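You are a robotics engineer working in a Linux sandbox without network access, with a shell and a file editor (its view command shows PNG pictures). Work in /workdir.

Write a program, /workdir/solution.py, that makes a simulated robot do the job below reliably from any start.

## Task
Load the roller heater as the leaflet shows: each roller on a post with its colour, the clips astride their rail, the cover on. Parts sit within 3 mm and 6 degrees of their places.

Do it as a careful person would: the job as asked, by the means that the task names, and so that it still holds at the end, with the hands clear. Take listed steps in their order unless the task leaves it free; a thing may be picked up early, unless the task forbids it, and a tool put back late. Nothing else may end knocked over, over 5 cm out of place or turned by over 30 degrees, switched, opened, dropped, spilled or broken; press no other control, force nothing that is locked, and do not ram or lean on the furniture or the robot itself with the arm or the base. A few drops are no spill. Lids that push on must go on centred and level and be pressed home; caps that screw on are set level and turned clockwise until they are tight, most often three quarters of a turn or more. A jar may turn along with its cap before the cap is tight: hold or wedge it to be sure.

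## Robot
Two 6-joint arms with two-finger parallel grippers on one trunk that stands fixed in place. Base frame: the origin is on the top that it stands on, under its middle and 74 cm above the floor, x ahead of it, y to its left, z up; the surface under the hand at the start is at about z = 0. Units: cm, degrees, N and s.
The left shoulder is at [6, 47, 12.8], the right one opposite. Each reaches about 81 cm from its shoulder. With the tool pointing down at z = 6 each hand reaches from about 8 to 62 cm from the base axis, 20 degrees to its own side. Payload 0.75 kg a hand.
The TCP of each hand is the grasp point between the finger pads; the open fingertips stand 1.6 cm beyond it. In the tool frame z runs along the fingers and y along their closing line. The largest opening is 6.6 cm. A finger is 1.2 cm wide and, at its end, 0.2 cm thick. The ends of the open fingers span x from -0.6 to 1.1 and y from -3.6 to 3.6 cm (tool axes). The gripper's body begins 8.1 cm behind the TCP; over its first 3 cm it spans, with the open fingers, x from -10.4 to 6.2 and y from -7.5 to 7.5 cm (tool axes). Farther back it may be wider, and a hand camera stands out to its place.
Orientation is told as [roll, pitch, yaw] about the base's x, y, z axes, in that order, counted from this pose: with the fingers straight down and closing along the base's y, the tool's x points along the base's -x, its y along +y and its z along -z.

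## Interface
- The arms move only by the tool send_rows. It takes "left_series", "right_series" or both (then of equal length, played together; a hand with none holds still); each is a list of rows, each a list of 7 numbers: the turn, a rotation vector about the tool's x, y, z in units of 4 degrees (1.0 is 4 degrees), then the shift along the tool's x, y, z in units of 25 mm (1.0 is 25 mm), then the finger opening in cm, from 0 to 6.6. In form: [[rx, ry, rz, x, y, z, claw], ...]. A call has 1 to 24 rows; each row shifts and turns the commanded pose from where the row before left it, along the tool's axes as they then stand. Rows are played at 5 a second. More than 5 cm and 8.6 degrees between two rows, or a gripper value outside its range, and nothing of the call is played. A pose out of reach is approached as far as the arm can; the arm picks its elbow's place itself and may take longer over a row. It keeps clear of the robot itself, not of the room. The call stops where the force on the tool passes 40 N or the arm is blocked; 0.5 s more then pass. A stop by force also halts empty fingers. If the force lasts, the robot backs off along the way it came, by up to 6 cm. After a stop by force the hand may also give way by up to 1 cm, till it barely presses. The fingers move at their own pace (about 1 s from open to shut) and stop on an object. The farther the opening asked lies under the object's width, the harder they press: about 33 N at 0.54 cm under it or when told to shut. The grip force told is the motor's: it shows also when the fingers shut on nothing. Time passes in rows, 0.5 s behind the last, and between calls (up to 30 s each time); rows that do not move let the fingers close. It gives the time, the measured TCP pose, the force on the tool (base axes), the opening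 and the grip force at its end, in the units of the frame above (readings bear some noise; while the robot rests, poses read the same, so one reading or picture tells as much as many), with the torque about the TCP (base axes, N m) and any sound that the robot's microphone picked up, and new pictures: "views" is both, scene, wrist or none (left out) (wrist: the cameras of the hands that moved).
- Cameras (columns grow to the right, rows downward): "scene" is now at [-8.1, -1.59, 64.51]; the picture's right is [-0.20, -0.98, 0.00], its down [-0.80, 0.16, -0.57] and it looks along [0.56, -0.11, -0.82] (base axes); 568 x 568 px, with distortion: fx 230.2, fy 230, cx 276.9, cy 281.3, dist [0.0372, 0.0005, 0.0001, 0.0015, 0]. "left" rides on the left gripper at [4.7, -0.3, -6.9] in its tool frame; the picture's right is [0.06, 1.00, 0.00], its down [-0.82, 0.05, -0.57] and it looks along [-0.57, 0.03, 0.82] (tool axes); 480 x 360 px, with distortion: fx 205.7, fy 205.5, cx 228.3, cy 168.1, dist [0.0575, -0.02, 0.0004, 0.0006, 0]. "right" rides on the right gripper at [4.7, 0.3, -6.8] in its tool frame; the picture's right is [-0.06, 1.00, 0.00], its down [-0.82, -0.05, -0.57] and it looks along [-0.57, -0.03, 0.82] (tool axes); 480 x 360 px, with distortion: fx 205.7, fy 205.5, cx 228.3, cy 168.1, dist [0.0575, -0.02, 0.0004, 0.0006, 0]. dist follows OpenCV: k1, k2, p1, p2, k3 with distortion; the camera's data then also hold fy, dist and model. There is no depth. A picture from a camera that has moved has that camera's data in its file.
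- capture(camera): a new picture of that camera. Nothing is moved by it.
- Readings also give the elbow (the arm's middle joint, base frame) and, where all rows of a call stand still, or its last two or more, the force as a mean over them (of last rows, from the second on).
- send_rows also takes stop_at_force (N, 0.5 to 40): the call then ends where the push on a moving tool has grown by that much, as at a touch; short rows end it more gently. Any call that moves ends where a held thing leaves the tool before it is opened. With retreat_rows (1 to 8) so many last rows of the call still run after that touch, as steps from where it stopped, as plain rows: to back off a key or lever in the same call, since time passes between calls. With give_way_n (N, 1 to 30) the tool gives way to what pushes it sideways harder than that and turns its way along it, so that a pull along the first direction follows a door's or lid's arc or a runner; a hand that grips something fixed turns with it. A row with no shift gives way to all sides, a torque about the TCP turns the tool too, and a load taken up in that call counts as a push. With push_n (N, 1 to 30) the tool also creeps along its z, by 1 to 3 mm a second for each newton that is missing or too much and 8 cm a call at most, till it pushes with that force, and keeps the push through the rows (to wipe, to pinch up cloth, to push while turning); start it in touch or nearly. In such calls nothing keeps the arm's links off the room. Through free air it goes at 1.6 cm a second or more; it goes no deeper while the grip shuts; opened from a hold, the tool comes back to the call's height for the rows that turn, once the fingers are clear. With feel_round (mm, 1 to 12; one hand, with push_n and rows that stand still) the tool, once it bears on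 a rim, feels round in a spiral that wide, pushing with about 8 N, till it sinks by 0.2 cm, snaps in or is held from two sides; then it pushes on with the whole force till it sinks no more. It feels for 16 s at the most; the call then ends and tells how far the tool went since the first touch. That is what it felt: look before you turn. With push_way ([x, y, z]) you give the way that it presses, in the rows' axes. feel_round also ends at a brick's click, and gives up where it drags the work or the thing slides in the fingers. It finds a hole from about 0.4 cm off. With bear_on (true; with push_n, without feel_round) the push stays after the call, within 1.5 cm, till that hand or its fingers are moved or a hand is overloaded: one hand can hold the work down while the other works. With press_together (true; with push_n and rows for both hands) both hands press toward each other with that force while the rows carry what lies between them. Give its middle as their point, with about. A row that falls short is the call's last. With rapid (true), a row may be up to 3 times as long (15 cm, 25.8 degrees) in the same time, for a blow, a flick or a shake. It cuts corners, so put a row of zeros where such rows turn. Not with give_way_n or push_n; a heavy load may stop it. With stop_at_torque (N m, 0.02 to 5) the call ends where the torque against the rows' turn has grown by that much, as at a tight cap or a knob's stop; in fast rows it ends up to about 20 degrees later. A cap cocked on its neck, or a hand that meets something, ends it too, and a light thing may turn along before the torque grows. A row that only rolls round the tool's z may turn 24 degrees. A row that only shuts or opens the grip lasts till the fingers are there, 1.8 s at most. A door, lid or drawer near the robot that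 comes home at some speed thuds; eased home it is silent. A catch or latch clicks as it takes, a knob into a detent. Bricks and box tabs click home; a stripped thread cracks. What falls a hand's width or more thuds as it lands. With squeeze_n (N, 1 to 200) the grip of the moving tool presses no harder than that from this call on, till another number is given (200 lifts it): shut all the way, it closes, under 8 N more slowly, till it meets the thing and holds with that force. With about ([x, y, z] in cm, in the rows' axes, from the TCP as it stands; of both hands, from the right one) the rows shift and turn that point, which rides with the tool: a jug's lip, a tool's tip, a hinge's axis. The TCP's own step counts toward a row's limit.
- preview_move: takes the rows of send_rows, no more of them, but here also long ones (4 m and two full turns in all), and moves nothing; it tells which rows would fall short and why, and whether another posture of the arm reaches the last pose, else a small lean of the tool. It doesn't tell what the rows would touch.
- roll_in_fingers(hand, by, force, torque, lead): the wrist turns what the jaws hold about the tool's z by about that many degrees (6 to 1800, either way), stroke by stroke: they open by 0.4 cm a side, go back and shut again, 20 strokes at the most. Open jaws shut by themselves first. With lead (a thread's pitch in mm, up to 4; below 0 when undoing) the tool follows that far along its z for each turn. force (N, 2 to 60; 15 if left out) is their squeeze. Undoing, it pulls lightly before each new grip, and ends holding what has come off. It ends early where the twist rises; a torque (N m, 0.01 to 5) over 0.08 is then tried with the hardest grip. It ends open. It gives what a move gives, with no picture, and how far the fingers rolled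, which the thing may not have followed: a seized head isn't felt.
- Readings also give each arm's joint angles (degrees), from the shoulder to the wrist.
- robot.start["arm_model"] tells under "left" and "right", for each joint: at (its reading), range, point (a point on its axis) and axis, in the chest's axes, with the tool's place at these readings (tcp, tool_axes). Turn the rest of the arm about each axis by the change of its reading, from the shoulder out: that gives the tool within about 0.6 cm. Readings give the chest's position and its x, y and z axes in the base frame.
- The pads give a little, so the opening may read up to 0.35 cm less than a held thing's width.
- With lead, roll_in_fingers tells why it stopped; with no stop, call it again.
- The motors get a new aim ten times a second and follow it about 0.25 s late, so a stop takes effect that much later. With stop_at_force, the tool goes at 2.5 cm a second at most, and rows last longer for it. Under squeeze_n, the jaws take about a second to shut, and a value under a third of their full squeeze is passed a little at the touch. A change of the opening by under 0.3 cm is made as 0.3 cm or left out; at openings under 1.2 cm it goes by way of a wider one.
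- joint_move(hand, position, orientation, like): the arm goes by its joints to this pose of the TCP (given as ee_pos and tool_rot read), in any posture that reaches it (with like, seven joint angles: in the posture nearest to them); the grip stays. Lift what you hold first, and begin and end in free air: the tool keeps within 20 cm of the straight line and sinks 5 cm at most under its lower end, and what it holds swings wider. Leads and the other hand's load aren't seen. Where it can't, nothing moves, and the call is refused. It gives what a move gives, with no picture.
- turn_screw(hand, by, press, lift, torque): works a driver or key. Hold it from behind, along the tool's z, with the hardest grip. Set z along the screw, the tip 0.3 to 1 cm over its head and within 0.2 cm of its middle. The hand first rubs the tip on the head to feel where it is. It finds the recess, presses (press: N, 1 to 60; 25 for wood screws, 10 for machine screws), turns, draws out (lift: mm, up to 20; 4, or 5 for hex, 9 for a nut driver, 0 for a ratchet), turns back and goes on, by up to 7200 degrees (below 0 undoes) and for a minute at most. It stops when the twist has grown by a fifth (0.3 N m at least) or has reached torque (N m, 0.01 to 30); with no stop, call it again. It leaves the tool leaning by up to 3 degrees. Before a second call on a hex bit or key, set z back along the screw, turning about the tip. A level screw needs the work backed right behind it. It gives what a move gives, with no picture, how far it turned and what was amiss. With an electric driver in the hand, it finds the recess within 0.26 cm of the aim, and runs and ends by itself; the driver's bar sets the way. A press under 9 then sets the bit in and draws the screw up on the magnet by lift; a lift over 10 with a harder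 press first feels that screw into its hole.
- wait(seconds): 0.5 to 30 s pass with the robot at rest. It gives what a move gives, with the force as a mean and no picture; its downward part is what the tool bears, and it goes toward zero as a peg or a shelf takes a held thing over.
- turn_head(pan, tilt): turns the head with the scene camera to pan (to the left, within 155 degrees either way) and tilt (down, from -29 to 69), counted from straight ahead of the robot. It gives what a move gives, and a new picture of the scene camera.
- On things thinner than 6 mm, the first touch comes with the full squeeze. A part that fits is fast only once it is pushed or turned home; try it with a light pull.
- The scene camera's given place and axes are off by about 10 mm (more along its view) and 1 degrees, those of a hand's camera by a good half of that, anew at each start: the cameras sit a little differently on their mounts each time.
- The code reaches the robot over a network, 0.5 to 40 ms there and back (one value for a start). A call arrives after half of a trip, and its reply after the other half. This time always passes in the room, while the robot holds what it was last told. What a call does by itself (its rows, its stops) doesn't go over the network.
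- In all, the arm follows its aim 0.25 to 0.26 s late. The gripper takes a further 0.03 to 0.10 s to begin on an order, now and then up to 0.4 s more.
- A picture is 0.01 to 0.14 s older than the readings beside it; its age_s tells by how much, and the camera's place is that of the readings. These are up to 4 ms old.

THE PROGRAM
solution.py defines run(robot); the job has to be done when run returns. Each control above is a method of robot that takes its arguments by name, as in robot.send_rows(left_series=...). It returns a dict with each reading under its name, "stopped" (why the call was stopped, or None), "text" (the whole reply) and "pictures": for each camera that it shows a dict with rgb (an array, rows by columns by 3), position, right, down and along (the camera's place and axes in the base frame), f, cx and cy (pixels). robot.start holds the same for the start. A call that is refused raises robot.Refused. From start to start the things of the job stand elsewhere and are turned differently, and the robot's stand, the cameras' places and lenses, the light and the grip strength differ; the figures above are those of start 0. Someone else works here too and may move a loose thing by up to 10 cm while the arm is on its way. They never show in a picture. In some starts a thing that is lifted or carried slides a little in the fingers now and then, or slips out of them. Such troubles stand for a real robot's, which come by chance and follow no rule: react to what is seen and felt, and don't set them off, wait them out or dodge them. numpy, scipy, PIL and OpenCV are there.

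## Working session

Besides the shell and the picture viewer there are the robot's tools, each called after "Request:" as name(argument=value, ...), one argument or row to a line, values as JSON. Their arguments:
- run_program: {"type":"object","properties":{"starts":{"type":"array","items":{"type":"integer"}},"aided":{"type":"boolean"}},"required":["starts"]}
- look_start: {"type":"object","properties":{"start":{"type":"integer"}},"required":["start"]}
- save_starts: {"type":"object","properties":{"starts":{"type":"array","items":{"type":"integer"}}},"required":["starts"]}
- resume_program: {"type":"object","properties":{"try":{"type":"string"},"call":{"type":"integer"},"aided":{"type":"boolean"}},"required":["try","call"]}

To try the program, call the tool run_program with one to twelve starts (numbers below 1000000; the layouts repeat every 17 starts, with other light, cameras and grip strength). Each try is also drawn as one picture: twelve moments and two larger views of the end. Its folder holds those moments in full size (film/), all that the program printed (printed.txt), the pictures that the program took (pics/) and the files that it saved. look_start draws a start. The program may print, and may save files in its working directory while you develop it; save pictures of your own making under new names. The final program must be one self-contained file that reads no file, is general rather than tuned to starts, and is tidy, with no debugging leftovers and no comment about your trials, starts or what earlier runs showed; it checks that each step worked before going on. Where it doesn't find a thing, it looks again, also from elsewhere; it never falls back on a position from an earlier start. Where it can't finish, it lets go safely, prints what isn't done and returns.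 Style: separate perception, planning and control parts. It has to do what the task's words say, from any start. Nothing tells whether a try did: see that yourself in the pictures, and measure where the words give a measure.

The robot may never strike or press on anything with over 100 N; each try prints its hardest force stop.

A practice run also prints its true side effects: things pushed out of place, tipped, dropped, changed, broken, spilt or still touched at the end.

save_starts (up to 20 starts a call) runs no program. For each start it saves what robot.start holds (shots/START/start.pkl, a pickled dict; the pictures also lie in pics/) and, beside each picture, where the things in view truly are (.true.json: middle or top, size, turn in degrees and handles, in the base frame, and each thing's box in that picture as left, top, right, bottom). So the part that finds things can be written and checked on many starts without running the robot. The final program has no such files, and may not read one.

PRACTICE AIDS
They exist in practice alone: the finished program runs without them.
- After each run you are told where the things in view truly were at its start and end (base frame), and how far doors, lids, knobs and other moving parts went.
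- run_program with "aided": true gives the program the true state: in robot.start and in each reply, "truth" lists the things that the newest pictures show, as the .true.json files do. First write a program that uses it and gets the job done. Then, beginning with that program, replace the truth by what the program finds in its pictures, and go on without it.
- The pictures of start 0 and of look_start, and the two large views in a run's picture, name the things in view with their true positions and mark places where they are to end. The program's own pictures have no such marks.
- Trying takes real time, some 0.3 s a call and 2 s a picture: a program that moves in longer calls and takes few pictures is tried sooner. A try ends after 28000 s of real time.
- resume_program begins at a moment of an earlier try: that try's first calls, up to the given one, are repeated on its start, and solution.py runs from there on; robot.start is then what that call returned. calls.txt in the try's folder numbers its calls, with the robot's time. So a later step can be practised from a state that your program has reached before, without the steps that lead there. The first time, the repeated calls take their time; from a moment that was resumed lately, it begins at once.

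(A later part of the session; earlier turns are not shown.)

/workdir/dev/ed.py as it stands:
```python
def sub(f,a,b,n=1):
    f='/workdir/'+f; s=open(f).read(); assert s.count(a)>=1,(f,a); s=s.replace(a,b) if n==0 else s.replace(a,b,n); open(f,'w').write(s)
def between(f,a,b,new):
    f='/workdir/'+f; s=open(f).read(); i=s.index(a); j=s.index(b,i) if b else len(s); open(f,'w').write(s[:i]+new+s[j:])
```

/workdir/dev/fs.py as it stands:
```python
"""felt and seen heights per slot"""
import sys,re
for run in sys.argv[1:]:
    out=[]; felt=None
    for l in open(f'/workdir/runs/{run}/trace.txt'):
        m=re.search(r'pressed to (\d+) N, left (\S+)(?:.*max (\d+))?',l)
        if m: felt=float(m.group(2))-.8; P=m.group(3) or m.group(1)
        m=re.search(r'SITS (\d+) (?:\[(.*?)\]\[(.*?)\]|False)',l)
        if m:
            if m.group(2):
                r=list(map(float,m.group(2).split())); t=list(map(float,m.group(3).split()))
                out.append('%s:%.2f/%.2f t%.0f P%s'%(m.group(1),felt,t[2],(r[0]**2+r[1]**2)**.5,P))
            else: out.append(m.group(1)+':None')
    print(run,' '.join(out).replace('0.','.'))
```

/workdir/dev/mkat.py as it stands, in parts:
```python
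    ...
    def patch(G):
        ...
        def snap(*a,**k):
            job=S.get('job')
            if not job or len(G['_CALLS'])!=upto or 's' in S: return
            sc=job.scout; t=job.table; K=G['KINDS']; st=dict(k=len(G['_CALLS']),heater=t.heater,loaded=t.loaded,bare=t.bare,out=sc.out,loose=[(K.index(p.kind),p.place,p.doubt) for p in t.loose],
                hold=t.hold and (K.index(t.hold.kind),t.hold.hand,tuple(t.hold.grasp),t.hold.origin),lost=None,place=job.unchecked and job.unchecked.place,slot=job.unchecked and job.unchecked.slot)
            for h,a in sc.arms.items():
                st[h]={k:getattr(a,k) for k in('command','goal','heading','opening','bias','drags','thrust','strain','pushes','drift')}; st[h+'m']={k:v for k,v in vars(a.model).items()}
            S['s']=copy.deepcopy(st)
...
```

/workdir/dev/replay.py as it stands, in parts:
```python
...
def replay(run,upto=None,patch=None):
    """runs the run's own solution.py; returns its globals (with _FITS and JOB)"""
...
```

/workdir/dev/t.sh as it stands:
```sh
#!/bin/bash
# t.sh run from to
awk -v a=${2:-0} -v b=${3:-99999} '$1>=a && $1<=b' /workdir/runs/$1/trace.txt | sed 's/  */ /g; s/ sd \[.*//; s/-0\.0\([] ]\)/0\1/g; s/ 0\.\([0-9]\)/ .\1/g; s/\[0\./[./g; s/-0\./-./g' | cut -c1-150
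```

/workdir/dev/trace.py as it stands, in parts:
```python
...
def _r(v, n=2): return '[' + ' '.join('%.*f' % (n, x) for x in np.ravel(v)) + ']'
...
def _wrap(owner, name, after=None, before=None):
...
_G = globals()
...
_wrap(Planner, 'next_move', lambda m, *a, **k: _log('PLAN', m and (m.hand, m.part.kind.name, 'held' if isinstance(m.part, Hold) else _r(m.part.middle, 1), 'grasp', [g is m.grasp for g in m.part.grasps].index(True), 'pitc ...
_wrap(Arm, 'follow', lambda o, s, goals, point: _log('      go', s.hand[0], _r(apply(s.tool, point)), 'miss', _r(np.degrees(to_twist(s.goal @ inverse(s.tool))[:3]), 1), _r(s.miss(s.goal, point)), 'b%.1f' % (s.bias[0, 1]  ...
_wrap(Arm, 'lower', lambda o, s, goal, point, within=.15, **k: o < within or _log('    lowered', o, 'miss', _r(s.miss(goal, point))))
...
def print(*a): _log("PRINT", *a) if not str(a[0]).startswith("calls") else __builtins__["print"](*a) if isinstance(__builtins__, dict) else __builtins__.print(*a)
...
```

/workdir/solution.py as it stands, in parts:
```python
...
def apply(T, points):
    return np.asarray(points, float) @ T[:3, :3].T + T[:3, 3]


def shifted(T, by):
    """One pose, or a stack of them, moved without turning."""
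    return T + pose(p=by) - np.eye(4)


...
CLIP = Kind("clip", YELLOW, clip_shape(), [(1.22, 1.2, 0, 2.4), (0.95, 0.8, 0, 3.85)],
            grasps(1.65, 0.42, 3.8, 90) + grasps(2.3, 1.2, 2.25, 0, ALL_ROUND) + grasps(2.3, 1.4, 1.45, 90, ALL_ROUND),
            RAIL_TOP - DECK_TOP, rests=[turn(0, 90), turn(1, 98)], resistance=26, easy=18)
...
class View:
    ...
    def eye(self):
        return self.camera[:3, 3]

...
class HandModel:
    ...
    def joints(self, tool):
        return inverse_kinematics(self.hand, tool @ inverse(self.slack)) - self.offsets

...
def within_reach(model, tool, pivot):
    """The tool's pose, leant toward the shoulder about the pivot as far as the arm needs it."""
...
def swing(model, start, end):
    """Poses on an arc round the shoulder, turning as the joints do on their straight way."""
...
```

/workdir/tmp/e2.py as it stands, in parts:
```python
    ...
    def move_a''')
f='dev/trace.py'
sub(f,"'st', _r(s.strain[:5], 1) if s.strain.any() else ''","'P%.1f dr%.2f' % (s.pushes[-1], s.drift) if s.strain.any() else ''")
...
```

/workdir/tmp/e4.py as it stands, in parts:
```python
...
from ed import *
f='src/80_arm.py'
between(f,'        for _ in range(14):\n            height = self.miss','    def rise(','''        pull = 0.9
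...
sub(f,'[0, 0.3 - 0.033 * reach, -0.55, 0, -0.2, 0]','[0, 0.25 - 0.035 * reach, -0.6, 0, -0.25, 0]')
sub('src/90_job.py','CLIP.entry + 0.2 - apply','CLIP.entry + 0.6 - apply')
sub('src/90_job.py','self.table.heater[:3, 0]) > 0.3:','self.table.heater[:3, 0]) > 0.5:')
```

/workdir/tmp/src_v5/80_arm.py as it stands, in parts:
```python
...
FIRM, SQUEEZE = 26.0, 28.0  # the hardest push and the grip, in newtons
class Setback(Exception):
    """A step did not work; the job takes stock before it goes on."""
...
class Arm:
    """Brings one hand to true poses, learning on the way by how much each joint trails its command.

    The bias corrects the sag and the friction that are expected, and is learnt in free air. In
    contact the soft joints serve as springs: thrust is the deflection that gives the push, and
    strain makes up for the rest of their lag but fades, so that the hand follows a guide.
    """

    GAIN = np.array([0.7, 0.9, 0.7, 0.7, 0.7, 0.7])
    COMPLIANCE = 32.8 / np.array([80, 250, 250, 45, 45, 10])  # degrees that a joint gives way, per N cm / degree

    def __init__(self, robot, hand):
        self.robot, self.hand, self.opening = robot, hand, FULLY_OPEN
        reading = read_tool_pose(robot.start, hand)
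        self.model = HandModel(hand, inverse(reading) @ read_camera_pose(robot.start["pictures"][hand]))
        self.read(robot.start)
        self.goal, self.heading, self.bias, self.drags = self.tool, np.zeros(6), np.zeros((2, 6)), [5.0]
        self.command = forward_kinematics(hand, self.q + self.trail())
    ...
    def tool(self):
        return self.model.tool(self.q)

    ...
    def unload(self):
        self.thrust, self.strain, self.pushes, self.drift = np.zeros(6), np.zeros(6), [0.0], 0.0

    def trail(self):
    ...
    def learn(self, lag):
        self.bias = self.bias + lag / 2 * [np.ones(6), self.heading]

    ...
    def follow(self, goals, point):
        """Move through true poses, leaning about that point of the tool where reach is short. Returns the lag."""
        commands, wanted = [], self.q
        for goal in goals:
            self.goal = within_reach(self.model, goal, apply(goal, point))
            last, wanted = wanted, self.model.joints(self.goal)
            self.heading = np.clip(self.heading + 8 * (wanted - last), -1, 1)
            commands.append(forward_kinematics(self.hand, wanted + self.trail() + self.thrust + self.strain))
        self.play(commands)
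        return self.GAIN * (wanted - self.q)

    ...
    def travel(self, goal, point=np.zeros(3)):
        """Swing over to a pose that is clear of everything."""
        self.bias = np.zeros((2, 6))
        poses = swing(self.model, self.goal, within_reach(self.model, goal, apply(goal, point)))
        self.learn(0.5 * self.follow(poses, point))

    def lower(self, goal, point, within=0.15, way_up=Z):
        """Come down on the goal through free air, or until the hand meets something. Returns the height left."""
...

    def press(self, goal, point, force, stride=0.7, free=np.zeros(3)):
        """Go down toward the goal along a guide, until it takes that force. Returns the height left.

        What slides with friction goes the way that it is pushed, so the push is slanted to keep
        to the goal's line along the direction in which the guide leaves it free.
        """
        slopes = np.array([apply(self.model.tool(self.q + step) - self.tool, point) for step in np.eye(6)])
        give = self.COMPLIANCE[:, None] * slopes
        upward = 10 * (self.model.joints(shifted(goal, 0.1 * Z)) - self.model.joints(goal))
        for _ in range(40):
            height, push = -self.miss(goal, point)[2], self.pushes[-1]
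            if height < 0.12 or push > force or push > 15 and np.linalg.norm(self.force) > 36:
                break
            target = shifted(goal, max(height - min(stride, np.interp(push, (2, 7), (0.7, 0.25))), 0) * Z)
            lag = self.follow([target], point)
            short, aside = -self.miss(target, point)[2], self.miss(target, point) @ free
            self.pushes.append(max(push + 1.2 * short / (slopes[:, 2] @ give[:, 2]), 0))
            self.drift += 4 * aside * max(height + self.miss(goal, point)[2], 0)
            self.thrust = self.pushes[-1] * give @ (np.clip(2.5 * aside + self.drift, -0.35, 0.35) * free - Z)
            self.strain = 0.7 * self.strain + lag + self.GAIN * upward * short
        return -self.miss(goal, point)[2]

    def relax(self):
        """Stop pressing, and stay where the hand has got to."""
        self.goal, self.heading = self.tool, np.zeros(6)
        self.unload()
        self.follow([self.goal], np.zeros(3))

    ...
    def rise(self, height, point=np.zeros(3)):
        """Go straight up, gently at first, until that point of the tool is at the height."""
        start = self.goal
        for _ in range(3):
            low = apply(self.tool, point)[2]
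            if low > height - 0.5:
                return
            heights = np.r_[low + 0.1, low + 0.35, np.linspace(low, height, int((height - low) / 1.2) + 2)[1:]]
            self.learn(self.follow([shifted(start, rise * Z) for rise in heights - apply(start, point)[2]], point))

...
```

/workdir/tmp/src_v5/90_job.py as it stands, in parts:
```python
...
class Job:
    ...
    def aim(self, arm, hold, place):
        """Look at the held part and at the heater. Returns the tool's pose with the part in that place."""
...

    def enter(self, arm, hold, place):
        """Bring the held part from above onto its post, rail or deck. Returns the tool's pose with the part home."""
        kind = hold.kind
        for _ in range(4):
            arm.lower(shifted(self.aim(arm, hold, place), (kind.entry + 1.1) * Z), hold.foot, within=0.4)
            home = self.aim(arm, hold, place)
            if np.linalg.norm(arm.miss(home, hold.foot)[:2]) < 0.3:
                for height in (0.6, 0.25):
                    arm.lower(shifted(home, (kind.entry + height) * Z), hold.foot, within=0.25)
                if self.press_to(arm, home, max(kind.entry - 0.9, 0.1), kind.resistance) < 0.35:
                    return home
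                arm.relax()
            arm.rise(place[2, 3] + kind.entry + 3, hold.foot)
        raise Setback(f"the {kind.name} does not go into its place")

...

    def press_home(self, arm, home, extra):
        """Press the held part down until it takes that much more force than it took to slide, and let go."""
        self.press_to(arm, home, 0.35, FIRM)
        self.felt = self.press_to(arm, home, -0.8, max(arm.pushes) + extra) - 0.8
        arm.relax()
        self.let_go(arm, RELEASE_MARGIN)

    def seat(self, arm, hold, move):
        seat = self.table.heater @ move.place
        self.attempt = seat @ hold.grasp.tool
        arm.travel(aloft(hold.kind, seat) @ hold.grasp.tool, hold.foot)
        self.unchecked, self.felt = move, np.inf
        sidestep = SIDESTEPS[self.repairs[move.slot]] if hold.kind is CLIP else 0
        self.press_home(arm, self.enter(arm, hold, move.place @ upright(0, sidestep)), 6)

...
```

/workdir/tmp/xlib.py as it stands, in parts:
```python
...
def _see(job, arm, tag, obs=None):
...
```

```bash
cd /workdir && cat dev/lagdata.py | head -40; cat > tmp/j1.py <<'E'
import sys; sys.path.insert(0,'dev')
import replay, numpy as np
run,a,b=sys.argv[1],int(sys.argv[2]),int(sys.argv[3])
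rows=[]
def patch(G):
    def after(o,s,*A,**k):
        n=len(G['_CALLS'])
        rows.append((n,s.hand,G['inverse_kinematics'](s.hand,s.command),s.q.copy(),s.heading.copy(),s.force.copy(),s.pushes[-1]))
    G['_wrap'](G['Arm'],'play',after)
replay.replay(run,b,patch)
import pickle; pickle.dump(rows,open(f'tmp/j_{run}.pkl','wb'))
f=lambda v:' '.join('%6.2f'%x for x in v)
for p,r in zip(rows,rows[1:]):
    if a<=r[0]<=b: print(r[0],'dcmd',f((r[2]-p[2])[[0,1,2,3,4]]),'| dq',f((r[3]-p[3])[[0,1,2,3,4]]),'| lag',f((r[2]-r[3])[[0,1,2,3,4]]),'P%.0f'%r[6])
E
python tmp/j1.py 024_start61 424 587 | awk '$1<=459 || $1>=542'
```

```text
"""lagdata.py run...: per follow: commanded, wanted, measured joints"""
import sys,pickle; sys.path.insert(0,'dev')
import replay, numpy as np, inspect
for run in sys.argv[1:]:
    D=[]
    def patch(G):
        last={}
        def before(s,goals,point): last['q']=s.q.copy()
        def after(o,s,goals,point):
            mode=[f.function for f in inspect.stack(0)[2:4]][0]
            h=G['JOB'].table.hold
            D.append(dict(k=len(G['_CALLS']),hand=s.hand,mode=mode,cmd=G['inverse_kinematics'](s.hand,s.command),T=s.command,want=s.model.joints(s.goal),q=s.q.copy(),q0=last['q'],head=s.heading.copy(),held=h.kind.name if h and h.hand==s.hand else '',n=len(goals),F=s.force,stops=sum('STOPPED' in l for l in G['_OUT'])))
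        G['_wrap'](G['Arm'],'follow',after,before)
    replay.replay(run,None,patch); pickle.dump(D,open(f'tmp/lag_{run}.pkl','wb')); print(run,len(D),set(d['mode'] for d in D))
424 dcmd   0.00   0.00   0.00   0.00   0.00 | dq   0.01   0.38  -1.27   0.05   0.23 | lag   0.31  -1.30   1.72  -0.03  -0.92 P0
425 dcmd   0.10  -3.00   6.02   0.00  -4.14 | dq   0.14  -0.76   5.60  -0.07  -3.40 | lag   0.27  -3.54   2.14   0.04  -1.66 P0
426 dcmd   0.05  -1.18   5.05   0.06  -3.46 | dq   0.05  -1.72   6.89   0.03  -4.57 | lag   0.27  -3.00   0.30   0.07  -0.55 P0
427 dcmd   0.02   0.19   1.74   0.06  -1.53 | dq  -0.01  -0.32   1.59   0.29  -1.45 | lag   0.30  -2.48   0.45  -0.17  -0.62 P0
428 dcmd   0.02   1.46   1.02  -0.16  -0.87 | dq   0.28  -0.19   2.16  -0.29  -1.66 | lag   0.04  -0.83  -0.68  -0.04   0.17 P0
429 dcmd  -0.40   0.52   0.85   0.06  -0.87 | dq  -0.14   0.03   0.12   0.04  -0.35 | lag  -0.22  -0.33   0.05  -0.02  -0.35 P0
430 dcmd   0.00   0.00   0.00   0.00   0.00 | dq  -0.01   0.02   0.03   0.00  -0.04 | lag  -0.21  -0.35   0.02  -0.02  -0.31 P0
431 dcmd  -0.02   0.69  -0.21  -0.14   0.07 | dq   0.01   0.86   0.05  -0.17  -0.09 | lag  -0.24  -0.52  -0.23   0.02  -0.15 P0
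432 dcmd  -0.03  -2.44   1.14   0.04  -0.93 | dq   0.00   0.08   0.57   0.03  -0.51 | lag  -0.27  -3.04   0.34   0.03  -0.56 P0
433 dcmd  -0.03  -0.36   1.03   0.01  -0.92 | dq  -0.02   0.04  -0.13   0.02   0.10 | lag  -0.29  -3.45   1.50   0.02  -1.59 P0
434 dcmd  -0.03  -0.19   0.64  -0.05  -0.34 | dq  -0.12  -0.36   1.57   0.05  -1.19 | lag  -0.19  -3.28   0.56  -0.07  -0.74 P1
435 dcmd   0.20  -0.19   0.82   0.07  -1.14 | dq   0.00  -0.53   1.04  -0.02  -0.86 | lag   0.01  -2.93   0.35   0.02  -1.02 P0
436 dcmd   0.26   3.15  -1.41   0.03   0.49 | dq  -0.01   0.27  -0.56  -0.09   0.24 | lag   0.28  -0.06  -0.50   0.15  -0.77 P1
437 dcmd   0.25   0.28   0.19   0.10   0.18 | dq   0.06   0.22  -0.43  -0.12   0.37 | lag   0.46   0.00   0.12   0.36  -0.96 P3
438 dcmd   0.06  -0.75   0.76   0.16  -0.19 | dq   0.05  -0.15   0.38  -0.00  -0.36 | lag   0.48  -0.60   0.49   0.52  -0.79 P4
439 dcmd  -0.02   0.81   0.11   0.11  -0.02 | dq  -0.00   0.12  -0.20   0.09   0.13 | lag   0.46   0.09   0.81   0.54  -0.94 P5
440 dcmd  -0.05  -0.47   0.23  -0.04   0.01 | dq  -0.02  -0.11   0.24   0.15  -0.17 | lag   0.43  -0.26   0.80   0.36  -0.77 P6
441 dcmd   0.06   0.77   0.03  -0.10   0.06 | dq   0.01   0.01   0.65   0.14  -0.94 | lag   0.48   0.49   0.17   0.12   0.23 P7
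442 dcmd  -0.67   0.01   0.68  -0.57   0.49 | dq   0.02   0.12  -0.26  -0.04   0.23 | lag  -0.21   0.38   1.11  -0.42   0.48 P6
443 dcmd  -0.12  -0.84   0.23  -0.16   0.17 | dq   0.03   0.03  -0.06  -0.06   0.11 | lag  -0.36  -0.49   1.40  -0.52   0.55 P8
444 dcmd  -0.09  -1.19   0.26  -0.04  -0.05 | dq   0.00  -0.02   0.03   0.04   0.00 | lag  -0.45  -1.67   1.63  -0.60   0.49 P9
445 dcmd  -0.14  -0.23   0.18  -0.10   0.07 | dq  -0.14  -0.87   1.55  -0.01  -0.45 | lag  -0.45  -1.02   0.26  -0.69   1.01 P10
446 dcmd   1.38   3.36  -2.01   0.82  -0.95 | dq   0.22   0.61  -0.60  -0.55  -0.07 | lag   0.70   1.73  -1.15   0.68   0.13 P11
447 dcmd  -0.34  -0.11   1.02   0.31  -0.82 | dq   0.02   0.11   0.51   0.32  -0.92 | lag   0.34   1.51  -0.64   0.67   0.23 P11
448 dcmd  -1.47  -0.13   1.35  -0.83   1.12 | dq  -0.31  -0.20   0.77   0.56  -0.27 | lag  -0.82   1.58  -0.05  -0.72   1.62 P10
449 dcmd   1.49   0.03  -0.51   0.59  -1.81 | dq  -0.00  -0.17   0.38  -0.08  -0.25 | lag   0.68   1.79  -0.94  -0.04   0.05 P10
450 dcmd   0.45   0.36  -0.56  -0.06  -0.07 | dq   0.12  -0.00  -0.01  -0.39  -0.09 | lag   1.00   2.15  -1.49   0.29   0.07 P11
451 dcmd   0.07   0.32  -0.15   0.12   0.22 | dq   0.05   0.28  -0.56  -0.16   0.43 | lag   1.02   2.19  -1.08   0.57  -0.14 P12
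452 dcmd   0.01   0.03   0.57   0.22  -0.39 | dq  -0.01   0.01  -0.02   0.02   0.02 | lag   1.04   2.21  -0.49   0.77  -0.54 P13
453 dcmd   0.04   0.06   0.58   0.16  -0.18 | dq  -0.01  -0.13   0.29   0.06  -0.36 | lag   1.09   2.39  -0.20   0.87  -0.36 P15
454 dcmd  -0.28   0.22  -0.40  -0.18   0.58 | dq  -0.02   0.37  -0.69   0.05   0.59 | lag   0.83   2.25   0.10   0.64  -0.37 P16
455 dcmd   0.02  -0.89   1.21  -0.04  -0.33 | dq   0.01  -0.06   0.12  -0.02  -0.08 | lag   0.83   1.41   1.19   0.62  -0.63 P17
456 dcmd   0.16  -0.19   0.31   0.10  -0.35 | dq  -0.01  -0.57   1.14   0.08  -0.99 | lag   1.00   1.80   0.35   0.64   0.01 P18
457 dcmd   0.05   1.49  -1.29  -0.06   0.77 | dq  -0.02   0.53  -1.07   0.02   0.90 | lag   1.07   2.76   0.14   0.56  -0.12 P19
458 dcmd  -0.03  -0.01   1.15  -0.14  -0.24 | dq  -0.01  -0.03   0.08   0.02  -0.04 | lag   1.04   2.79   1.20   0.40  -0.32 P21
459 dcmd  -1.11  -4.55  -1.39  -0.41  -0.03 | dq   0.06   0.23  -0.44  -0.05   0.30 | lag  -0.13  -1.98   0.25   0.03  -0.65 P0
542 dcmd   0.00   0.00   0.00   0.00   0.00 | dq  -0.00  -0.04  -0.12  -0.02   0.15 | lag  -0.05  -3.20   0.88   0.07  -1.01 P0
543 dcmd  -1.39  -7.66  19.54   2.75 -14.03 | dq  -1.46  -7.32  19.24   2.40 -13.73 | lag   0.02  -3.55   1.18   0.42  -1.32 P0
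544 dcmd   0.18  -0.48   3.23   0.35  -2.88 | dq   0.02  -1.10   4.21   0.34  -3.75 | lag   0.18  -2.92   0.21   0.44  -0.45 P0
545 dcmd   0.11   2.93   0.47   0.13  -0.47 | dq  -0.01   0.02   0.65   0.25  -0.43 | lag   0.30  -0.02   0.04   0.31  -0.48 P0
546 dcmd   0.09   0.51   0.37  -0.11  -0.52 | dq   0.03   0.96   0.43   0.13  -0.42 | lag   0.35  -0.47  -0.03   0.07  -0.58 P0
547 dcmd   0.00   0.00   0.00   0.00   0.00 | dq   0.02   0.01   0.06  -0.00  -0.07 | lag   0.34  -0.48  -0.09   0.07  -0.51 P0
548 dcmd  -0.09  -2.98   2.43   0.29  -2.60 | dq   0.03  -0.80   2.95   0.21  -3.11 | lag   0.22  -2.66  -0.61   0.15   0.01 P0
549 dcmd  -0.11   2.61  -0.10  -0.06  -0.21 | dq  -0.03  -0.27   0.96   0.10  -0.76 | lag   0.14   0.22  -1.67  -0.01   0.56 P0
550 dcmd  -0.05   0.60  -0.54  -0.18  -0.02 | dq  -0.01   0.81  -0.75  -0.08   0.35 | lag   0.09   0.01  -1.46  -0.11   0.20 P0
551 dcmd  -0.05  -0.61   1.15   0.06  -0.45 | dq   0.00   0.00   0.03   0.00  -0.03 | lag   0.04  -0.60  -0.34  -0.05  -0.22 P0
552 dcmd  -0.07  -0.54   0.23  -0.06  -0.01 | dq   0.01   0.01   0.02  -0.15   0.01 | lag  -0.04  -1.16  -0.13   0.04  -0.24 P1
553 dcmd  -0.05  -0.57   0.22   0.20  -0.10 | dq  -0.01   0.02  -0.01   0.00  -0.00 | lag  -0.09  -1.75   0.11   0.24  -0.33 P2
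554 dcmd  -0.03  -0.75   0.20   0.01  -0.00 | dq  -0.01  -0.01   0.03  -0.01   0.20 | lag  -0.10  -2.49   0.28   0.26  -0.53 P3
555 dcmd   0.18   0.03   0.15   0.15  -0.46 | dq  -0.01  -0.05   0.13   0.23  -0.31 | lag   0.08  -2.41   0.29   0.18  -0.69 P4
556 dcmd  -0.18   0.21   0.09  -0.39   0.45 | dq  -0.04   0.01   0.14  -0.09   0.04 | lag  -0.06  -2.21   0.24  -0.12  -0.28 P6
557 dcmd   0.37   0.20   0.07   0.25  -0.67 | dq   0.01   0.02  -0.04  -0.04  -0.01 | lag   0.29  -2.03   0.35   0.17  -0.94 P6
558 dcmd   0.05   0.09   0.10  -0.01  -0.00 | dq   0.13  -0.07   0.14  -0.08  -0.35 | lag   0.21  -1.87   0.31   0.24  -0.59 P7
559 dcmd  -0.51   0.83   0.10  -0.29   0.86 | dq  -0.00  -0.09   0.28   0.07  -0.27 | lag  -0.30  -0.95   0.13  -0.11   0.54 P9
560 dcmd  -0.09   2.06  -0.06  -0.05   0.31 | dq  -0.08  -0.01  -0.02   0.11   0.09 | lag  -0.32   1.12   0.09  -0.28   0.76 P10
561 dcmd   0.16   0.76  -0.12  -0.03   0.07 | dq   0.01  -0.03   0.07  -0.06  -0.07 | lag  -0.16   1.91  -0.10  -0.25   0.90 P11
562 dcmd   0.05   0.25  -0.05  -0.02   0.14 | dq  -0.06   0.61  -0.38  -0.01   0.45 | lag  -0.05   1.55   0.22  -0.26   0.60 P12
563 dcmd   0.68  -3.35   0.93   0.64  -2.42 | dq   0.02  -0.28   0.61  -0.01  -0.70 | lag   0.61  -1.52   0.53   0.39  -1.13 P11
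564 dcmd   0.08   0.12   0.09   0.04  -0.08 | dq   0.00  -0.25   0.51   0.06  -0.58 | lag   0.69  -1.15   0.11   0.38  -0.62 P12
565 dcmd  -0.07   2.84  -0.38  -0.12   0.55 | dq   0.03   0.67  -0.57   0.07   0.17 | lag   0.58   1.02   0.30   0.19  -0.24 P13
566 dcmd  -1.02  -2.83   1.41  -0.69   0.44 | dq   0.07   0.05  -0.01  -0.07   0.04 | lag  -0.51  -1.86   1.72  -0.43   0.16 P12
567 dcmd  -0.15  -0.13   0.58  -0.05  -0.21 | dq  -0.07  -0.58   0.99  -0.02  -0.54 | lag  -0.58  -1.41   1.31  -0.46   0.50 P13
568 dcmd   1.09   2.65  -0.70   0.82  -1.18 | dq  -0.06   0.02   0.04   0.08  -0.14 | lag   0.57   1.22   0.57   0.29  -0.54 P14
569 dcmd   0.03   0.96  -0.17  -0.09   0.30 | dq   0.02   0.56  -0.05   0.10  -0.36 | lag   0.58   1.63   0.45   0.09   0.12 P15
570 dcmd  -0.84  -2.60   1.08  -0.55   0.11 | dq   0.01   0.04  -0.02   0.06   0.01 | lag  -0.27  -1.02   1.55  -0.52   0.22 P13
571 dcmd  -0.14  -0.49   0.39  -0.21   0.08 | dq   0.03  -0.14   0.24  -0.07  -0.15 | lag  -0.44  -1.38   1.70  -0.66   0.45 P14
572 dcmd   0.17   0.13   0.03   0.11  -0.24 | dq   0.00   0.03  -0.08  -0.06   0.13 | lag  -0.27  -1.28   1.81  -0.49   0.08 P15
573 dcmd   0.16   0.11   0.09   0.13  -0.28 | dq  -0.01  -0.02   0.04   0.00  -0.01 | lag  -0.10  -1.15   1.87  -0.36  -0.18 P16
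574 dcmd   0.07   0.14   0.08   0.04  -0.09 | dq   0.04  -0.33   0.65  -0.04  -0.58 | lag  -0.07  -0.68   1.30  -0.28   0.30 P18
575 dcmd   0.18   2.75  -0.46   0.16   0.12 | dq  -0.03   0.45  -0.13  -0.06   0.11 | lag   0.14   1.62   0.97  -0.06   0.32 P19
576 dcmd   0.79  -1.22   0.39   0.85  -2.17 | dq  -0.00   0.04   0.18   0.15  -0.49 | lag   0.93   0.36   1.18   0.64  -1.35 P17
577 dcmd  -0.75  -0.96   0.46  -0.59   0.97 | dq  -0.03  -0.11   0.40   0.25  -0.51 | lag   0.21  -0.48   1.24  -0.21   0.13 P18
578 dcmd  -0.49   0.76   0.15  -0.69   0.98 | dq   0.00  -0.00  -0.01  -0.00   0.02 | lag  -0.28   0.28   1.40  -0.90   1.09 P19
579 dcmd   0.00   0.72  -0.02  -0.28   0.33 | dq   0.00  -0.04   0.04  -0.03  -0.03 | lag  -0.28   1.04   1.33  -1.15   1.45 P20
580 dcmd   0.09   1.09  -0.05  -0.12   0.16 | dq  -0.01  -0.02   0.03   0.00  -0.01 | lag  -0.19   2.15   1.25  -1.28   1.62 P21
581 dcmd   0.10   1.01  -0.04  -0.03   0.09 | dq  -0.00  -0.02   0.02  -0.03  -0.01 | lag  -0.09   3.18   1.19  -1.28   1.72 P22
582 dcmd   0.09   0.22  -0.03  -0.01   0.10 | dq   0.04   0.04  -0.10  -0.13   0.10 | lag  -0.04   3.36   1.26  -1.16   1.71 P24
583 dcmd   0.17  -4.63  -2.38   1.13  -1.55 | dq  -0.02   0.04  -0.03   0.04   0.01 | lag   0.15  -1.31  -1.10  -0.06   0.16 P0
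584 dcmd   0.00   0.00   0.00   0.00   0.00 | dq   0.03  -0.03   0.18  -0.12  -0.21 | lag   0.12  -1.27  -1.27   0.06   0.37 P0
585 dcmd  -0.01   0.76 -12.29  -0.98  12.35 | dq   0.12  -0.31 -12.88  -1.04  12.85 | lag  -0.01  -0.21  -0.68   0.13  -0.14 P0
586 dcmd   0.00   0.00   0.00   0.00   0.00 | dq   0.02   0.07  -0.09  -0.01   0.01 | lag  -0.03  -0.28  -0.59   0.13  -0.15 P0
587 dcmd  -4.06 -44.89  62.40 -15.93  -6.61 | dq  -4.21 -43.55  61.79 -15.57  -6.96 | lag   0.12  -1.62   0.02  -0.23   0.19 P0
```

```bash
cd /workdir && dev/t.sh 024_start65 392 423 | cut -c1-130; for s in 65 64 56 61; do python dev/fs.py 024_start$s; done
```

```text
 392 go l [32.67 -6.50 11.60] miss [.4 .2 .1] [-.06 .03 -.56] b0.5 F [1 -3 6] w 2.14
 393 go l [32.63 -6.41 10.42] miss [-.7 -.3 0] [-.02 -.06 .48] b0.7 F [-7 20 -6] w 2.14
 394 held small green roller 68/78 s0.86 at [32.59 -6.37 10.45] yaw -21.3 tilt 1.1 d [.3 .2 .0][-.07 .03 .03]
 394 fit heater 52/69 s0.00 at [32.22 -2.59 .09] yaw -1.5 tilt .4 d [.1 -.4 -.2][.01 .06 .09]
 395 go l [32.53 -6.44 9.40] miss [-.4 -.3 -.4] [.06 .02 .53] b0.8 F [10 -25 5] w 2.14
 396 go l [32.64 -6.49 9.12] miss [.2 .4 .1] [-.05 .08 -.34] b0.1 F [9 -25 5] w 2.14
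 397 go l [32.62 -6.43 8.76] miss [.5 -.1 -.3] [-.03 .02 .02] b0.1 P2.0 dr0.00 F [5 -12 6] w 2.14
 397 pressed to 7 N, left -.02 miss [-.03 .02] push 2 max 2
 398 go l [32.62 -6.42 8.02] miss [-.2 .0 .0] [-.03 .01 .04] b0.1 P1.9 dr0.00 F [3 -5 6] w 2.14
 399 go l [32.61 -6.47 7.62] miss [0 0 .1] [-.02 .05 -.30] b0.1 P1.6 dr0.00 F [7 -19 4] w 2.14
 400 go l [32.65 -6.41 7.21] miss [-.1 0 -.1] [-.06 -.00 -.17] b0.1 P3.4 dr0.00 F [10 -25 4] w 2.14
 401 go l [32.63 -6.46 6.84] miss [.1 0 -.3] [-.04 .04 -.12] b0.1 P4.4 dr0.00 F [11 -24 3] w 2.14
 402 go l [32.63 -6.46 6.55] miss [.1 .1 -.2] [-.04 .04 -.14] b0.1 P5.0 dr0.00 F [11 -24 4] w 2.14
 403 go l [32.65 -6.45 6.47] miss [.2 .1 .1] [-.06 .04 -.27] b0.1 P5.8 dr0.00 F [11 -24 5] w 2.14
 404 go l [32.62 -6.45 6.42] miss [.1 .0 .1] [-.03 .03 -.20] b0.1 P7.4 dr0.00 F [-0 10 -2] w 2.14
 405 go l [32.63 -6.44 6.30] miss [.1 .1 -.3] [-.04 .02 -.12] b0.1 P8.6 dr0.00 F [3 2 8] w 2.14
 406 go l [32.62 -6.47 6.22] miss [.1 .1 -.2] [-.03 .05 -.17] b0.1 P9.3 dr0.00 F [9 -15 12] w 2.14
 407 go l [32.61 -6.46 6.11] miss [.1 -.3 0] [-.02 .04 -.15] b0.1 P10.3 dr0.00 F [10 -16 8] w 2.14
 408 go l [32.62 -6.45 6.09] miss [.1 0 -.2] [-.03 .04 -.23] b0.1 P11.1 dr0.00 F [12 -20 9] w 2.14
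 409 go l [32.64 -6.46 5.87] miss [.1 .2 -.2] [-.05 .04 -.02] b0.1 P12.5 dr0.00 F [14 -31 12] w 2.14
 410 go l [32.63 -6.44 5.71] miss [.1 0 .0] [-.04 .03 -.09] b0.1 P12.6 dr0.00 F [13 -26 11] w 2.14
 411 go l [32.61 -6.46 5.44] miss [.2 -.1 .1] [-.02 .04 .02] b0.1 P13.1 dr0.00 F [10 -21 11] w 2.14
 411 pressed to 26 N, left .00 miss [-.02 .04] push 13 max 13
 412 go l [32.61 -6.47 5.39] miss [.4 -.1 -.4] [-.02 .05 -.20] b0.1 P13.0 dr0.00 F [8 -11 15] w 2.14
 413 go l [32.62 -6.47 5.39] miss [.5 0 -.4] [-.03 .06 -.25] b0.1 P14.2 dr0.00 F [9 -15 20] w 2.14
 414 go l [32.62 -6.45 5.39] miss [.2 0 -.2] [-.03 .03 -.25] b0.1 P15.6 dr0.00 F [3 4 14] w 2.14
 415 go l [32.68 -6.43 5.38] miss [-.1 -.1 -.1] [-.09 .01 -.24] b0.1 P17.1 dr0.00 F [8 -14 21] w 2.14
 416 go l [32.67 -6.48 5.37] miss [.6 -.2 -.5] [-.08 .06 -.25] b0.1 P18.5 dr0.00 F [15 -33 17] w 2.14
 416 pressed to 19 N, left 1.09 miss [-.08 .06] push 20 max 20
 417 STOPPED stopped in row 1 (left hand): the force on the tool passed its limit at 40 N (the readings are from after the stop); 
 417 SETBACK the left arm stopped short: stopped in row 1 (left hand): the force on the tool passed its limit at 40 N (the reading
 417 PRINT the left arm stopped short: stopped in row 1 (left hand): the force on the tool passed its limit at 40 N (the readings 
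 417 RECOVER
 418 fingers .0 -> 2.14
 419 fingers 2.84 -> 2.82
 420 go l [32.54 -6.57 16.21] miss [2.0 .6 .3] [.08 .16 -1.71] b0.0 F [-6 15 -8] w 2.82
 421 CHECK_SEATED
 422 fit heater 69/86 s0.00 at [32.26 -2.58 -.00] yaw -1.5 tilt .2 d [.0 -.2 .1][.03 .01 -.00]
 422 fit small green roller 51/53 s0.66 at [32.69 -6.47 4.98] yaw -21.5 tilt .9 d [-.4 -.6 0][.08 -.05 -.02]
 422 SITS 7 [-.4 -.6 0][.08 -.05 -.02]
 422 PLAN ('right', 'clip', '[22.9 -22.8 2.4]', 'grasp', 2, 'pitch 16', 'slot', 13, '[10.4 4.5 5.0]', 'tilt 0', 'cost 4.8')
 422 PARK
024_start65 0:-.12/.10 t1 P8 2:-.14/-.03 t0 P12 1:-.07/.04 t1 P10 3:-.15/-.05 t2 P10 6:-.03/.12 t0 P9 5:-.01/.14 t1 P9 4:-.01/.16 t0 P7 9:-.14/-.01 t0 P10 8:-.11/-.03 t0 P8 7:.29/-.02 t1 P20 13:-.15/.07 t1 P15 12:.04/.23 t2 P19 11:.06/.40 t1 P19 10:.19/.40 t1 P17 14:-.09/-.15 t0 P8
024_start64 0:-.09/-.03 t0 P16 2:-.02/-.00 t2 P16 1:-.11/-.02 t1 P10 3:-.10/-.05 t0 P7 4:.01/.07 t0 P7 6:-.06/.14 t0 P11 5:.01/.07 t0 P8 8:-.19/.08 t0 P7 7:-.04/.03 t0 P9 9:-.07/-.01 t1 P8 10:.49/.59 t1 P27 10:-.70/.54 t3 P14 10:-.82/.76 t1 P18 10:-.82/-.03 t0 P18 11:-.02/.11 t2 P20 12:.02/-.13 t3 P19 13:.02/-.01 t1 P15 14:-.10/-.08 t0 P8
024_start56 0:-.12/-.02 t1 P16 2:-.12/-.09 t0 P9 1:-.09/-.05 t1 P9 3:-.15/-.01 t1 P7 4:-.12/.06 t0 P10 6:-.02/.14 t0 P9 5:-.02/.14 t0 P9 8:-.08/.23 t1 P9 7:-.10/.03 t1 P9 9:-.12/.00 t1 P8 10:-.15/-.06 t1 P17 11:-.04/.15 t1 P19 12:-.06/.03 t0 P11 13:-.08/.32 t1 P15 14:-.10/-.11 t1 P8
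024_start61 0:-.08/-.06 t0 P10 2:-.16/-.05 t0 P9 1:-.11/-.01 t1 P9 3:-.15/-.03 t0 P9 4:.02/.22 t0 P11 6:-.05/.14 t1 P8 5:-.10/.08 t0 P13 9:-.11/-.07 t0 P8 8:-.16/-.00 t0 P9 7:-.05/-.07 t0 P9 12:.63/.75 t5 P22 12:-.74/.94 t5 P12 12:-.01/.04 t1 P25 11:.83/.91 t0 P19 11:.97/1.06 t2 P25 11:-.77/.49 t1 P14 11:-.01/.41 t3 P19 10:-1.01/.87 t4 P18 10:-1.01/1.29 t1 P18 10:-.72/.81 t1 P11 10:-.72/1.09 t1 P11 10:.83/.85 t1 P21 13:-.09/.10 t1 P18 14:-.10/-.10 t0 P8
```

```bash
cd /workdir && cat dev/ed.py && python - <<'E'
import sys; sys.path.insert(0,'dev')
from ed import *
f='src/80_arm.py'
sub(f,'''    strain makes up for the rest of their lag but fades, so that the hand follows a guide.
    """
''','''    strain makes up for the rest of their lag but fades, so that the hand follows a guide.
    For the finest work the other joints are locked, and only the shoulder's lift and the wrist move.
    """

    FINE, COARSE = [1, 3, 4], [0, 2, 5]''')
sub(f,'''        self.thrust, self.strain, self.pushes, self.drift = np.zeros(6), np.zeros(6), [0.0], 0.0
''','''        self.thrust, self.strain, self.pushes, self.locked = np.zeros(6), np.zeros(6), [0.0], None

    def lock(self, tool, point):
        """Keep the coarse joints as they are in that pose: their jerks would throw the point aside."""
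        self.locked = self.model.joints(within_reach(self.model, tool, apply(tool, point)))
        self.heading[self.COARSE] = 0, 0.4, 0

    def slopes(self, point):
        """How that point of the tool moves with a degree of each joint."""
        return np.array([apply(self.model.tool(self.q + step) - self.tool, point) for step in np.eye(6)])

    def attainable(self, goal, point):
        """The goal, leant about that point of the tool where reach is short or joints are locked."""
        target = apply(goal, point)
        if self.locked is None:
            return within_reach(self.model, goal, target)
        q, slopes = self.locked.copy(), self.slopes(point)[self.FINE]
        for _ in range(4):
            q[self.FINE] += np.linalg.solve(slopes.T, target - apply(self.model.tool(q), point))
        return self.model.tool(q)
''')
sub(f,'''        """Move through true poses, leaning about that point of the tool where reach is short. Returns the lag."""
        commands, wanted = [], self.q
        for goal in goals:
            self.goal = within_reach(self.model, goal, apply(goal, point))
''','''        """Move that point of the tool through true poses. Returns the joints' lag."""
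        commands, wanted = [], self.q
        for goal in goals:
            self.goal = self.attainable(goal, point)
''')
sub(f,'''        poses = swing(self.model, self.goal, within_reach(self.model, goal, apply(goal, point)))
        self.learn(0.5 * self.follow(poses, point))
''','''        self.learn(0.5 * self.follow(swing(self.model, self.goal, self.attainable(goal, point)), point))
''')
between(f,'    def press(self','    def relax(self','''    def centre(self, goal, point):
        """Bring that point of the tool exactly over its place at the goal."""
        for _ in range(6):
            miss = self.miss(goal, point)
            if np.linalg.norm(miss[:2]) < 0.04:
                break
            self.learn(self.follow([shifted(goal, -miss[2] * Z)], point))

    def press(self, goal, point, force):
        """Go down toward the goal along a guide, until it takes that force. Returns the height left."""
        slopes = self.slopes(point)[:, 2]
        give = self.COMPLIANCE * slopes
        high, low = (self.model.joints(self.attainable(shifted(goal, rise * Z), point)) for rise in (0.1, 0))
        for _ in range(40):
            height, push = -self.miss(goal, point)[2], self.pushes[-1]
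            if height < 0.12 or push > force or push > 15 and np.linalg.norm(self.force) > 36:
                break
            stride = np.interp(push, (2, 7), (0.7, 0.25)) if self.locked is None else 0.25
            target = shifted(goal, max(height - stride, 0) * Z)
            lag = self.follow([target], point)
            short = -self.miss(target, point)[2]
            self.pushes.append(max(push + 1.2 * short / (slopes @ give), 0))
            self.thrust = -self.pushes[-1] * give
            self.strain = 0.7 * self.strain + lag + self.GAIN * 10 * (high - low) * short
        return -self.miss(goal, point)[2]

''')
sub(f,'''        start = self.goal
        for _ in range(3):''','''        start, self.locked = self.goal, None
        for _ in range(3):''')
f='src/90_job.py'
between(f,'    def enter(self','    def press_home(self','''    def come_over(self, arm, hold, place):
        """Bring the held part down to a look's distance over its post, rail or deck. Returns the aim from there."""
        home = self.aim(arm, hold, place)
        if hold.kind is CLIP:
            arm.lock(shifted(home, 1.3 * Z), hold.foot)
        arm.lower(shifted(home, (hold.kind.entry + 1.1) * Z), hold.foot, within=0.4)
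        return self.aim(arm, hold, place)

    def touch_down(self, arm, hold, home):
        """Go down the rest of the way. A clip stays where its teeth first meet the rail, so it needs the most care."""
        if hold.kind is CLIP:
            arm.lock(arm.tool, hold.foot)
        for height in (0.6, 0.25):
            arm.lower(shifted(home, (hold.kind.entry + height) * Z), hold.foot, within=0.25)
            if hold.kind is CLIP:
                arm.centre(home, hold.foot)
        if hold.kind is CLIP:
            arm.lower(shifted(home, (CLIP.entry - 0.25) * Z), hold.foot)

    def enter(self, arm, hold, place):
        """Bring the held part from above onto its post, rail or deck. Returns the tool's pose with the part home."""
        kind = hold.kind
        for _ in range(4):
            home = self.come_over(arm, hold, place)
            if np.linalg.norm(arm.miss(home, hold.foot)[:2]) < 0.3:
                self.touch_down(arm, hold, home)
                if self.press_to(arm, home, max(kind.entry - 0.9, 0.1), kind.resistance) < 0.35:
                    return home
                arm.relax()
            arm.rise(place[2, 3] + kind.entry + 3, hold.foot)
        raise Setback(f"the {kind.name} does not go into its place")

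    def press_to(self, arm, home, height, force):
        """Press the held part down to that height over its seat. Returns the height left."""
        return arm.press(shifted(home, height * Z), self.table.hold.foot, min(force, FIRM))

''')
f='dev/trace.py'
sub(f,"'P%.1f dr%.2f' % (s.pushes[-1], s.drift) if s.strain.any() else ''","'P%.1f' % s.pushes[-1] if s.strain.any() else '', 'L' + _r((s.q - s.locked)[s.COARSE]) if s.locked is not None else ''")
E
sed -n 25,45p src/80_arm.py; sed -i "s/'pushes','drift')/'pushes')/" dev/mkat.py
cat > tmp/x5.py <<'E'
def _peek(o, job, arm, *a):
    if job.table.hold and job.table.hold.kind is CLIP:
        _G['_PLACE'], _G['_SLOT'] = job.unchecked.place, job.unchecked.slot; _see(job, arm, '')
_wrap(Job, 'touch_down', _peek)
_wrap(Job, 'enter', _peek)
E
python dev/mkresume.py 024_start61 422; cat tmp/xlib.py tmp/x4.py tmp/x5.py >> solution.py; echo "_UNTIL=13" >> solution.py
```

```text
def sub(f,a,b,n=1):
    f='/workdir/'+f; s=open(f).read(); assert s.count(a)>=1,(f,a); s=s.replace(a,b) if n==0 else s.replace(a,b,n); open(f,'w').write(s)
def between(f,a,b,new):
    f='/workdir/'+f; s=open(f).read(); i=s.index(a); j=s.index(b,i) if b else len(s); open(f,'w').write(s[:i]+new+s[j:])
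    """Brings one hand to true poses, learning on the way by how much each joint trails its command.

    The bias corrects the sag and the friction that are expected, and is learnt in free air. In
    contact the soft joints serve as springs: thrust is the deflection that gives the push, and
    strain makes up for the rest of their lag but fades, so that the hand follows a guide.
    For the finest work the other joints are locked, and only the shoulder's lift and the wrist move.
    """

    FINE, COARSE = [1, 3, 4], [0, 2, 5]
    GAIN = np.array([0.7, 0.9, 0.7, 0.7, 0.7, 0.7])
    COMPLIANCE = 32.8 / np.array([80, 250, 250, 45, 45, 10])  # degrees that a joint gives way, per N cm / degree

    def __init__(self, robot, hand):
        self.robot, self.hand, self.opening = robot, hand, FULLY_OPEN
        reading = read_tool_pose(robot.start, hand)
        self.model = HandModel(hand, inverse(reading) @ read_camera_pose(robot.start["pictures"][hand]))
        self.read(robot.start)
        self.goal, self.heading, self.bias, self.drags = self.tool, np.zeros(6), np.zeros((2, 6)), [5.0]
        self.command = forward_kinematics(hand, self.q + self.trail())
        self.unload()

2159 solution.py
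resume at call 422 loaded [0, 1, 2, 3, 4, 5, 6, 7, 8, 9]
```

Request:
resume_program(
  try="024_start61",
  call=422,
  aided=true,
)

```text
start 61: the program ran to its end; ended at 1240 s after 504 calls; force stops 5, the hardest at 40 N; side effects: none; picture: runs/029_start61/film.png
truly, at the start (base frame, cm): roller heater middle [30.2, 1.6, 4.8], turned -8.0 degrees; large roller middle [43.3, 37.4, 3.7], turned -42.0 degrees; large roller middle [33.6, 22.6, 3.7], turned -46.0 degrees; large roller middle [32.8, 29.0, 3.7], turned -90.0 degrees; large roller middle [26.3, 36.5, 3.7], turned -90.0 degrees; medium roller middle [45.1, 25.7, 3.7], turned -139.0 degrees; medium roller middle [35.8, 37.0, 3.7], turned -90.0 degrees; medium roller middle [23.3, 20.9, 3.7], turned -53.0 degrees; small roller middle [50.4, 43.4, 3.1], turned 75.0 degrees; small roller middle [44.9, 31.9, 3.7], turned 80.0 degrees; small roller middle [28.2, 25.9, 3.7], turned -108.0 degrees; roller clip middle [32.4, -23.0, 2.5], turned 100.0 degrees; roller clip middle [41.5, -13.7, 1.9], turned 147.0 degrees; roller clip middle [26.8, -35.5, 2.5], turned -90.0 degrees; roller clip middle [18.4, -43.4, 1.9], turned -9.0 degrees; clear roller cover middle [43.4, -32.5, 5.7], turned -90.0 degrees
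truly, at the end (base frame, cm): roller heater middle [30.4, 1.7, 4.8], turned -10.0 degrees; large roller middle [35.8, 4.3, 8.1], turned 20.0 degrees; large roller middle [30.9, 5.1, 8.1], turned -101.0 degrees; large roller middle [25.9, 6.0, 8.1], turned -131.0 degrees; large roller middle [21.0, 6.9, 8.1], turned -161.0 degrees; medium roller middle [23.1, -0.8, 8.1], turned -103.0 degrees; medium roller middle [19.4, -0.1, 8.1], turned 171.0 degrees; medium roller middle [26.8, -1.5, 8.1], turned -71.0 degrees; small roller middle [30.3, -2.1, 8.1], turned 49.0 degrees; small roller middle [36.4, -3.2, 8.1], turned 49.0 degrees; small roller middle [33.3, -2.7, 8.1], turned -101.0 degrees; roller clip middle [41.0, 1.4, 7.0], turned 169.0 degrees; roller clip middle [39.6, -5.8, 7.8], turned 170.0 degrees; roller clip middle [9.8, -29.0, 1.2], turned -24.0 degrees; roller clip middle [18.4, -43.4, 1.9], turned -9.0 degrees; clear roller cover middle [43.4, -32.5, 5.7], turned -90.0 degrees
calls 504 | force on the to | 95 SETBACK the fingers did not get down to the clip | 101 SETBACK the fingers did not get down to the clip | 105 SETBACK the fingers did not get down to the clip | 114 SETBACK the fingers did not get down to the clip | 137 SETBACK the fingers missed the clip | 209 SETBACK the right arm stopped short: stopped in row 1 (right hand): the force on the t | 236 SETBACK the clip does not come off its rail | 320 SETBACK the clip does not come off its rail | 339 SETBACK the right arm stopped short: stopped in row 20 (right hand): the force on the  | 360 SETBACK the heater is not where it was | 425 SETBACK the right arm stopped short: stopped in row 1 (right hand): the force on the t
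```

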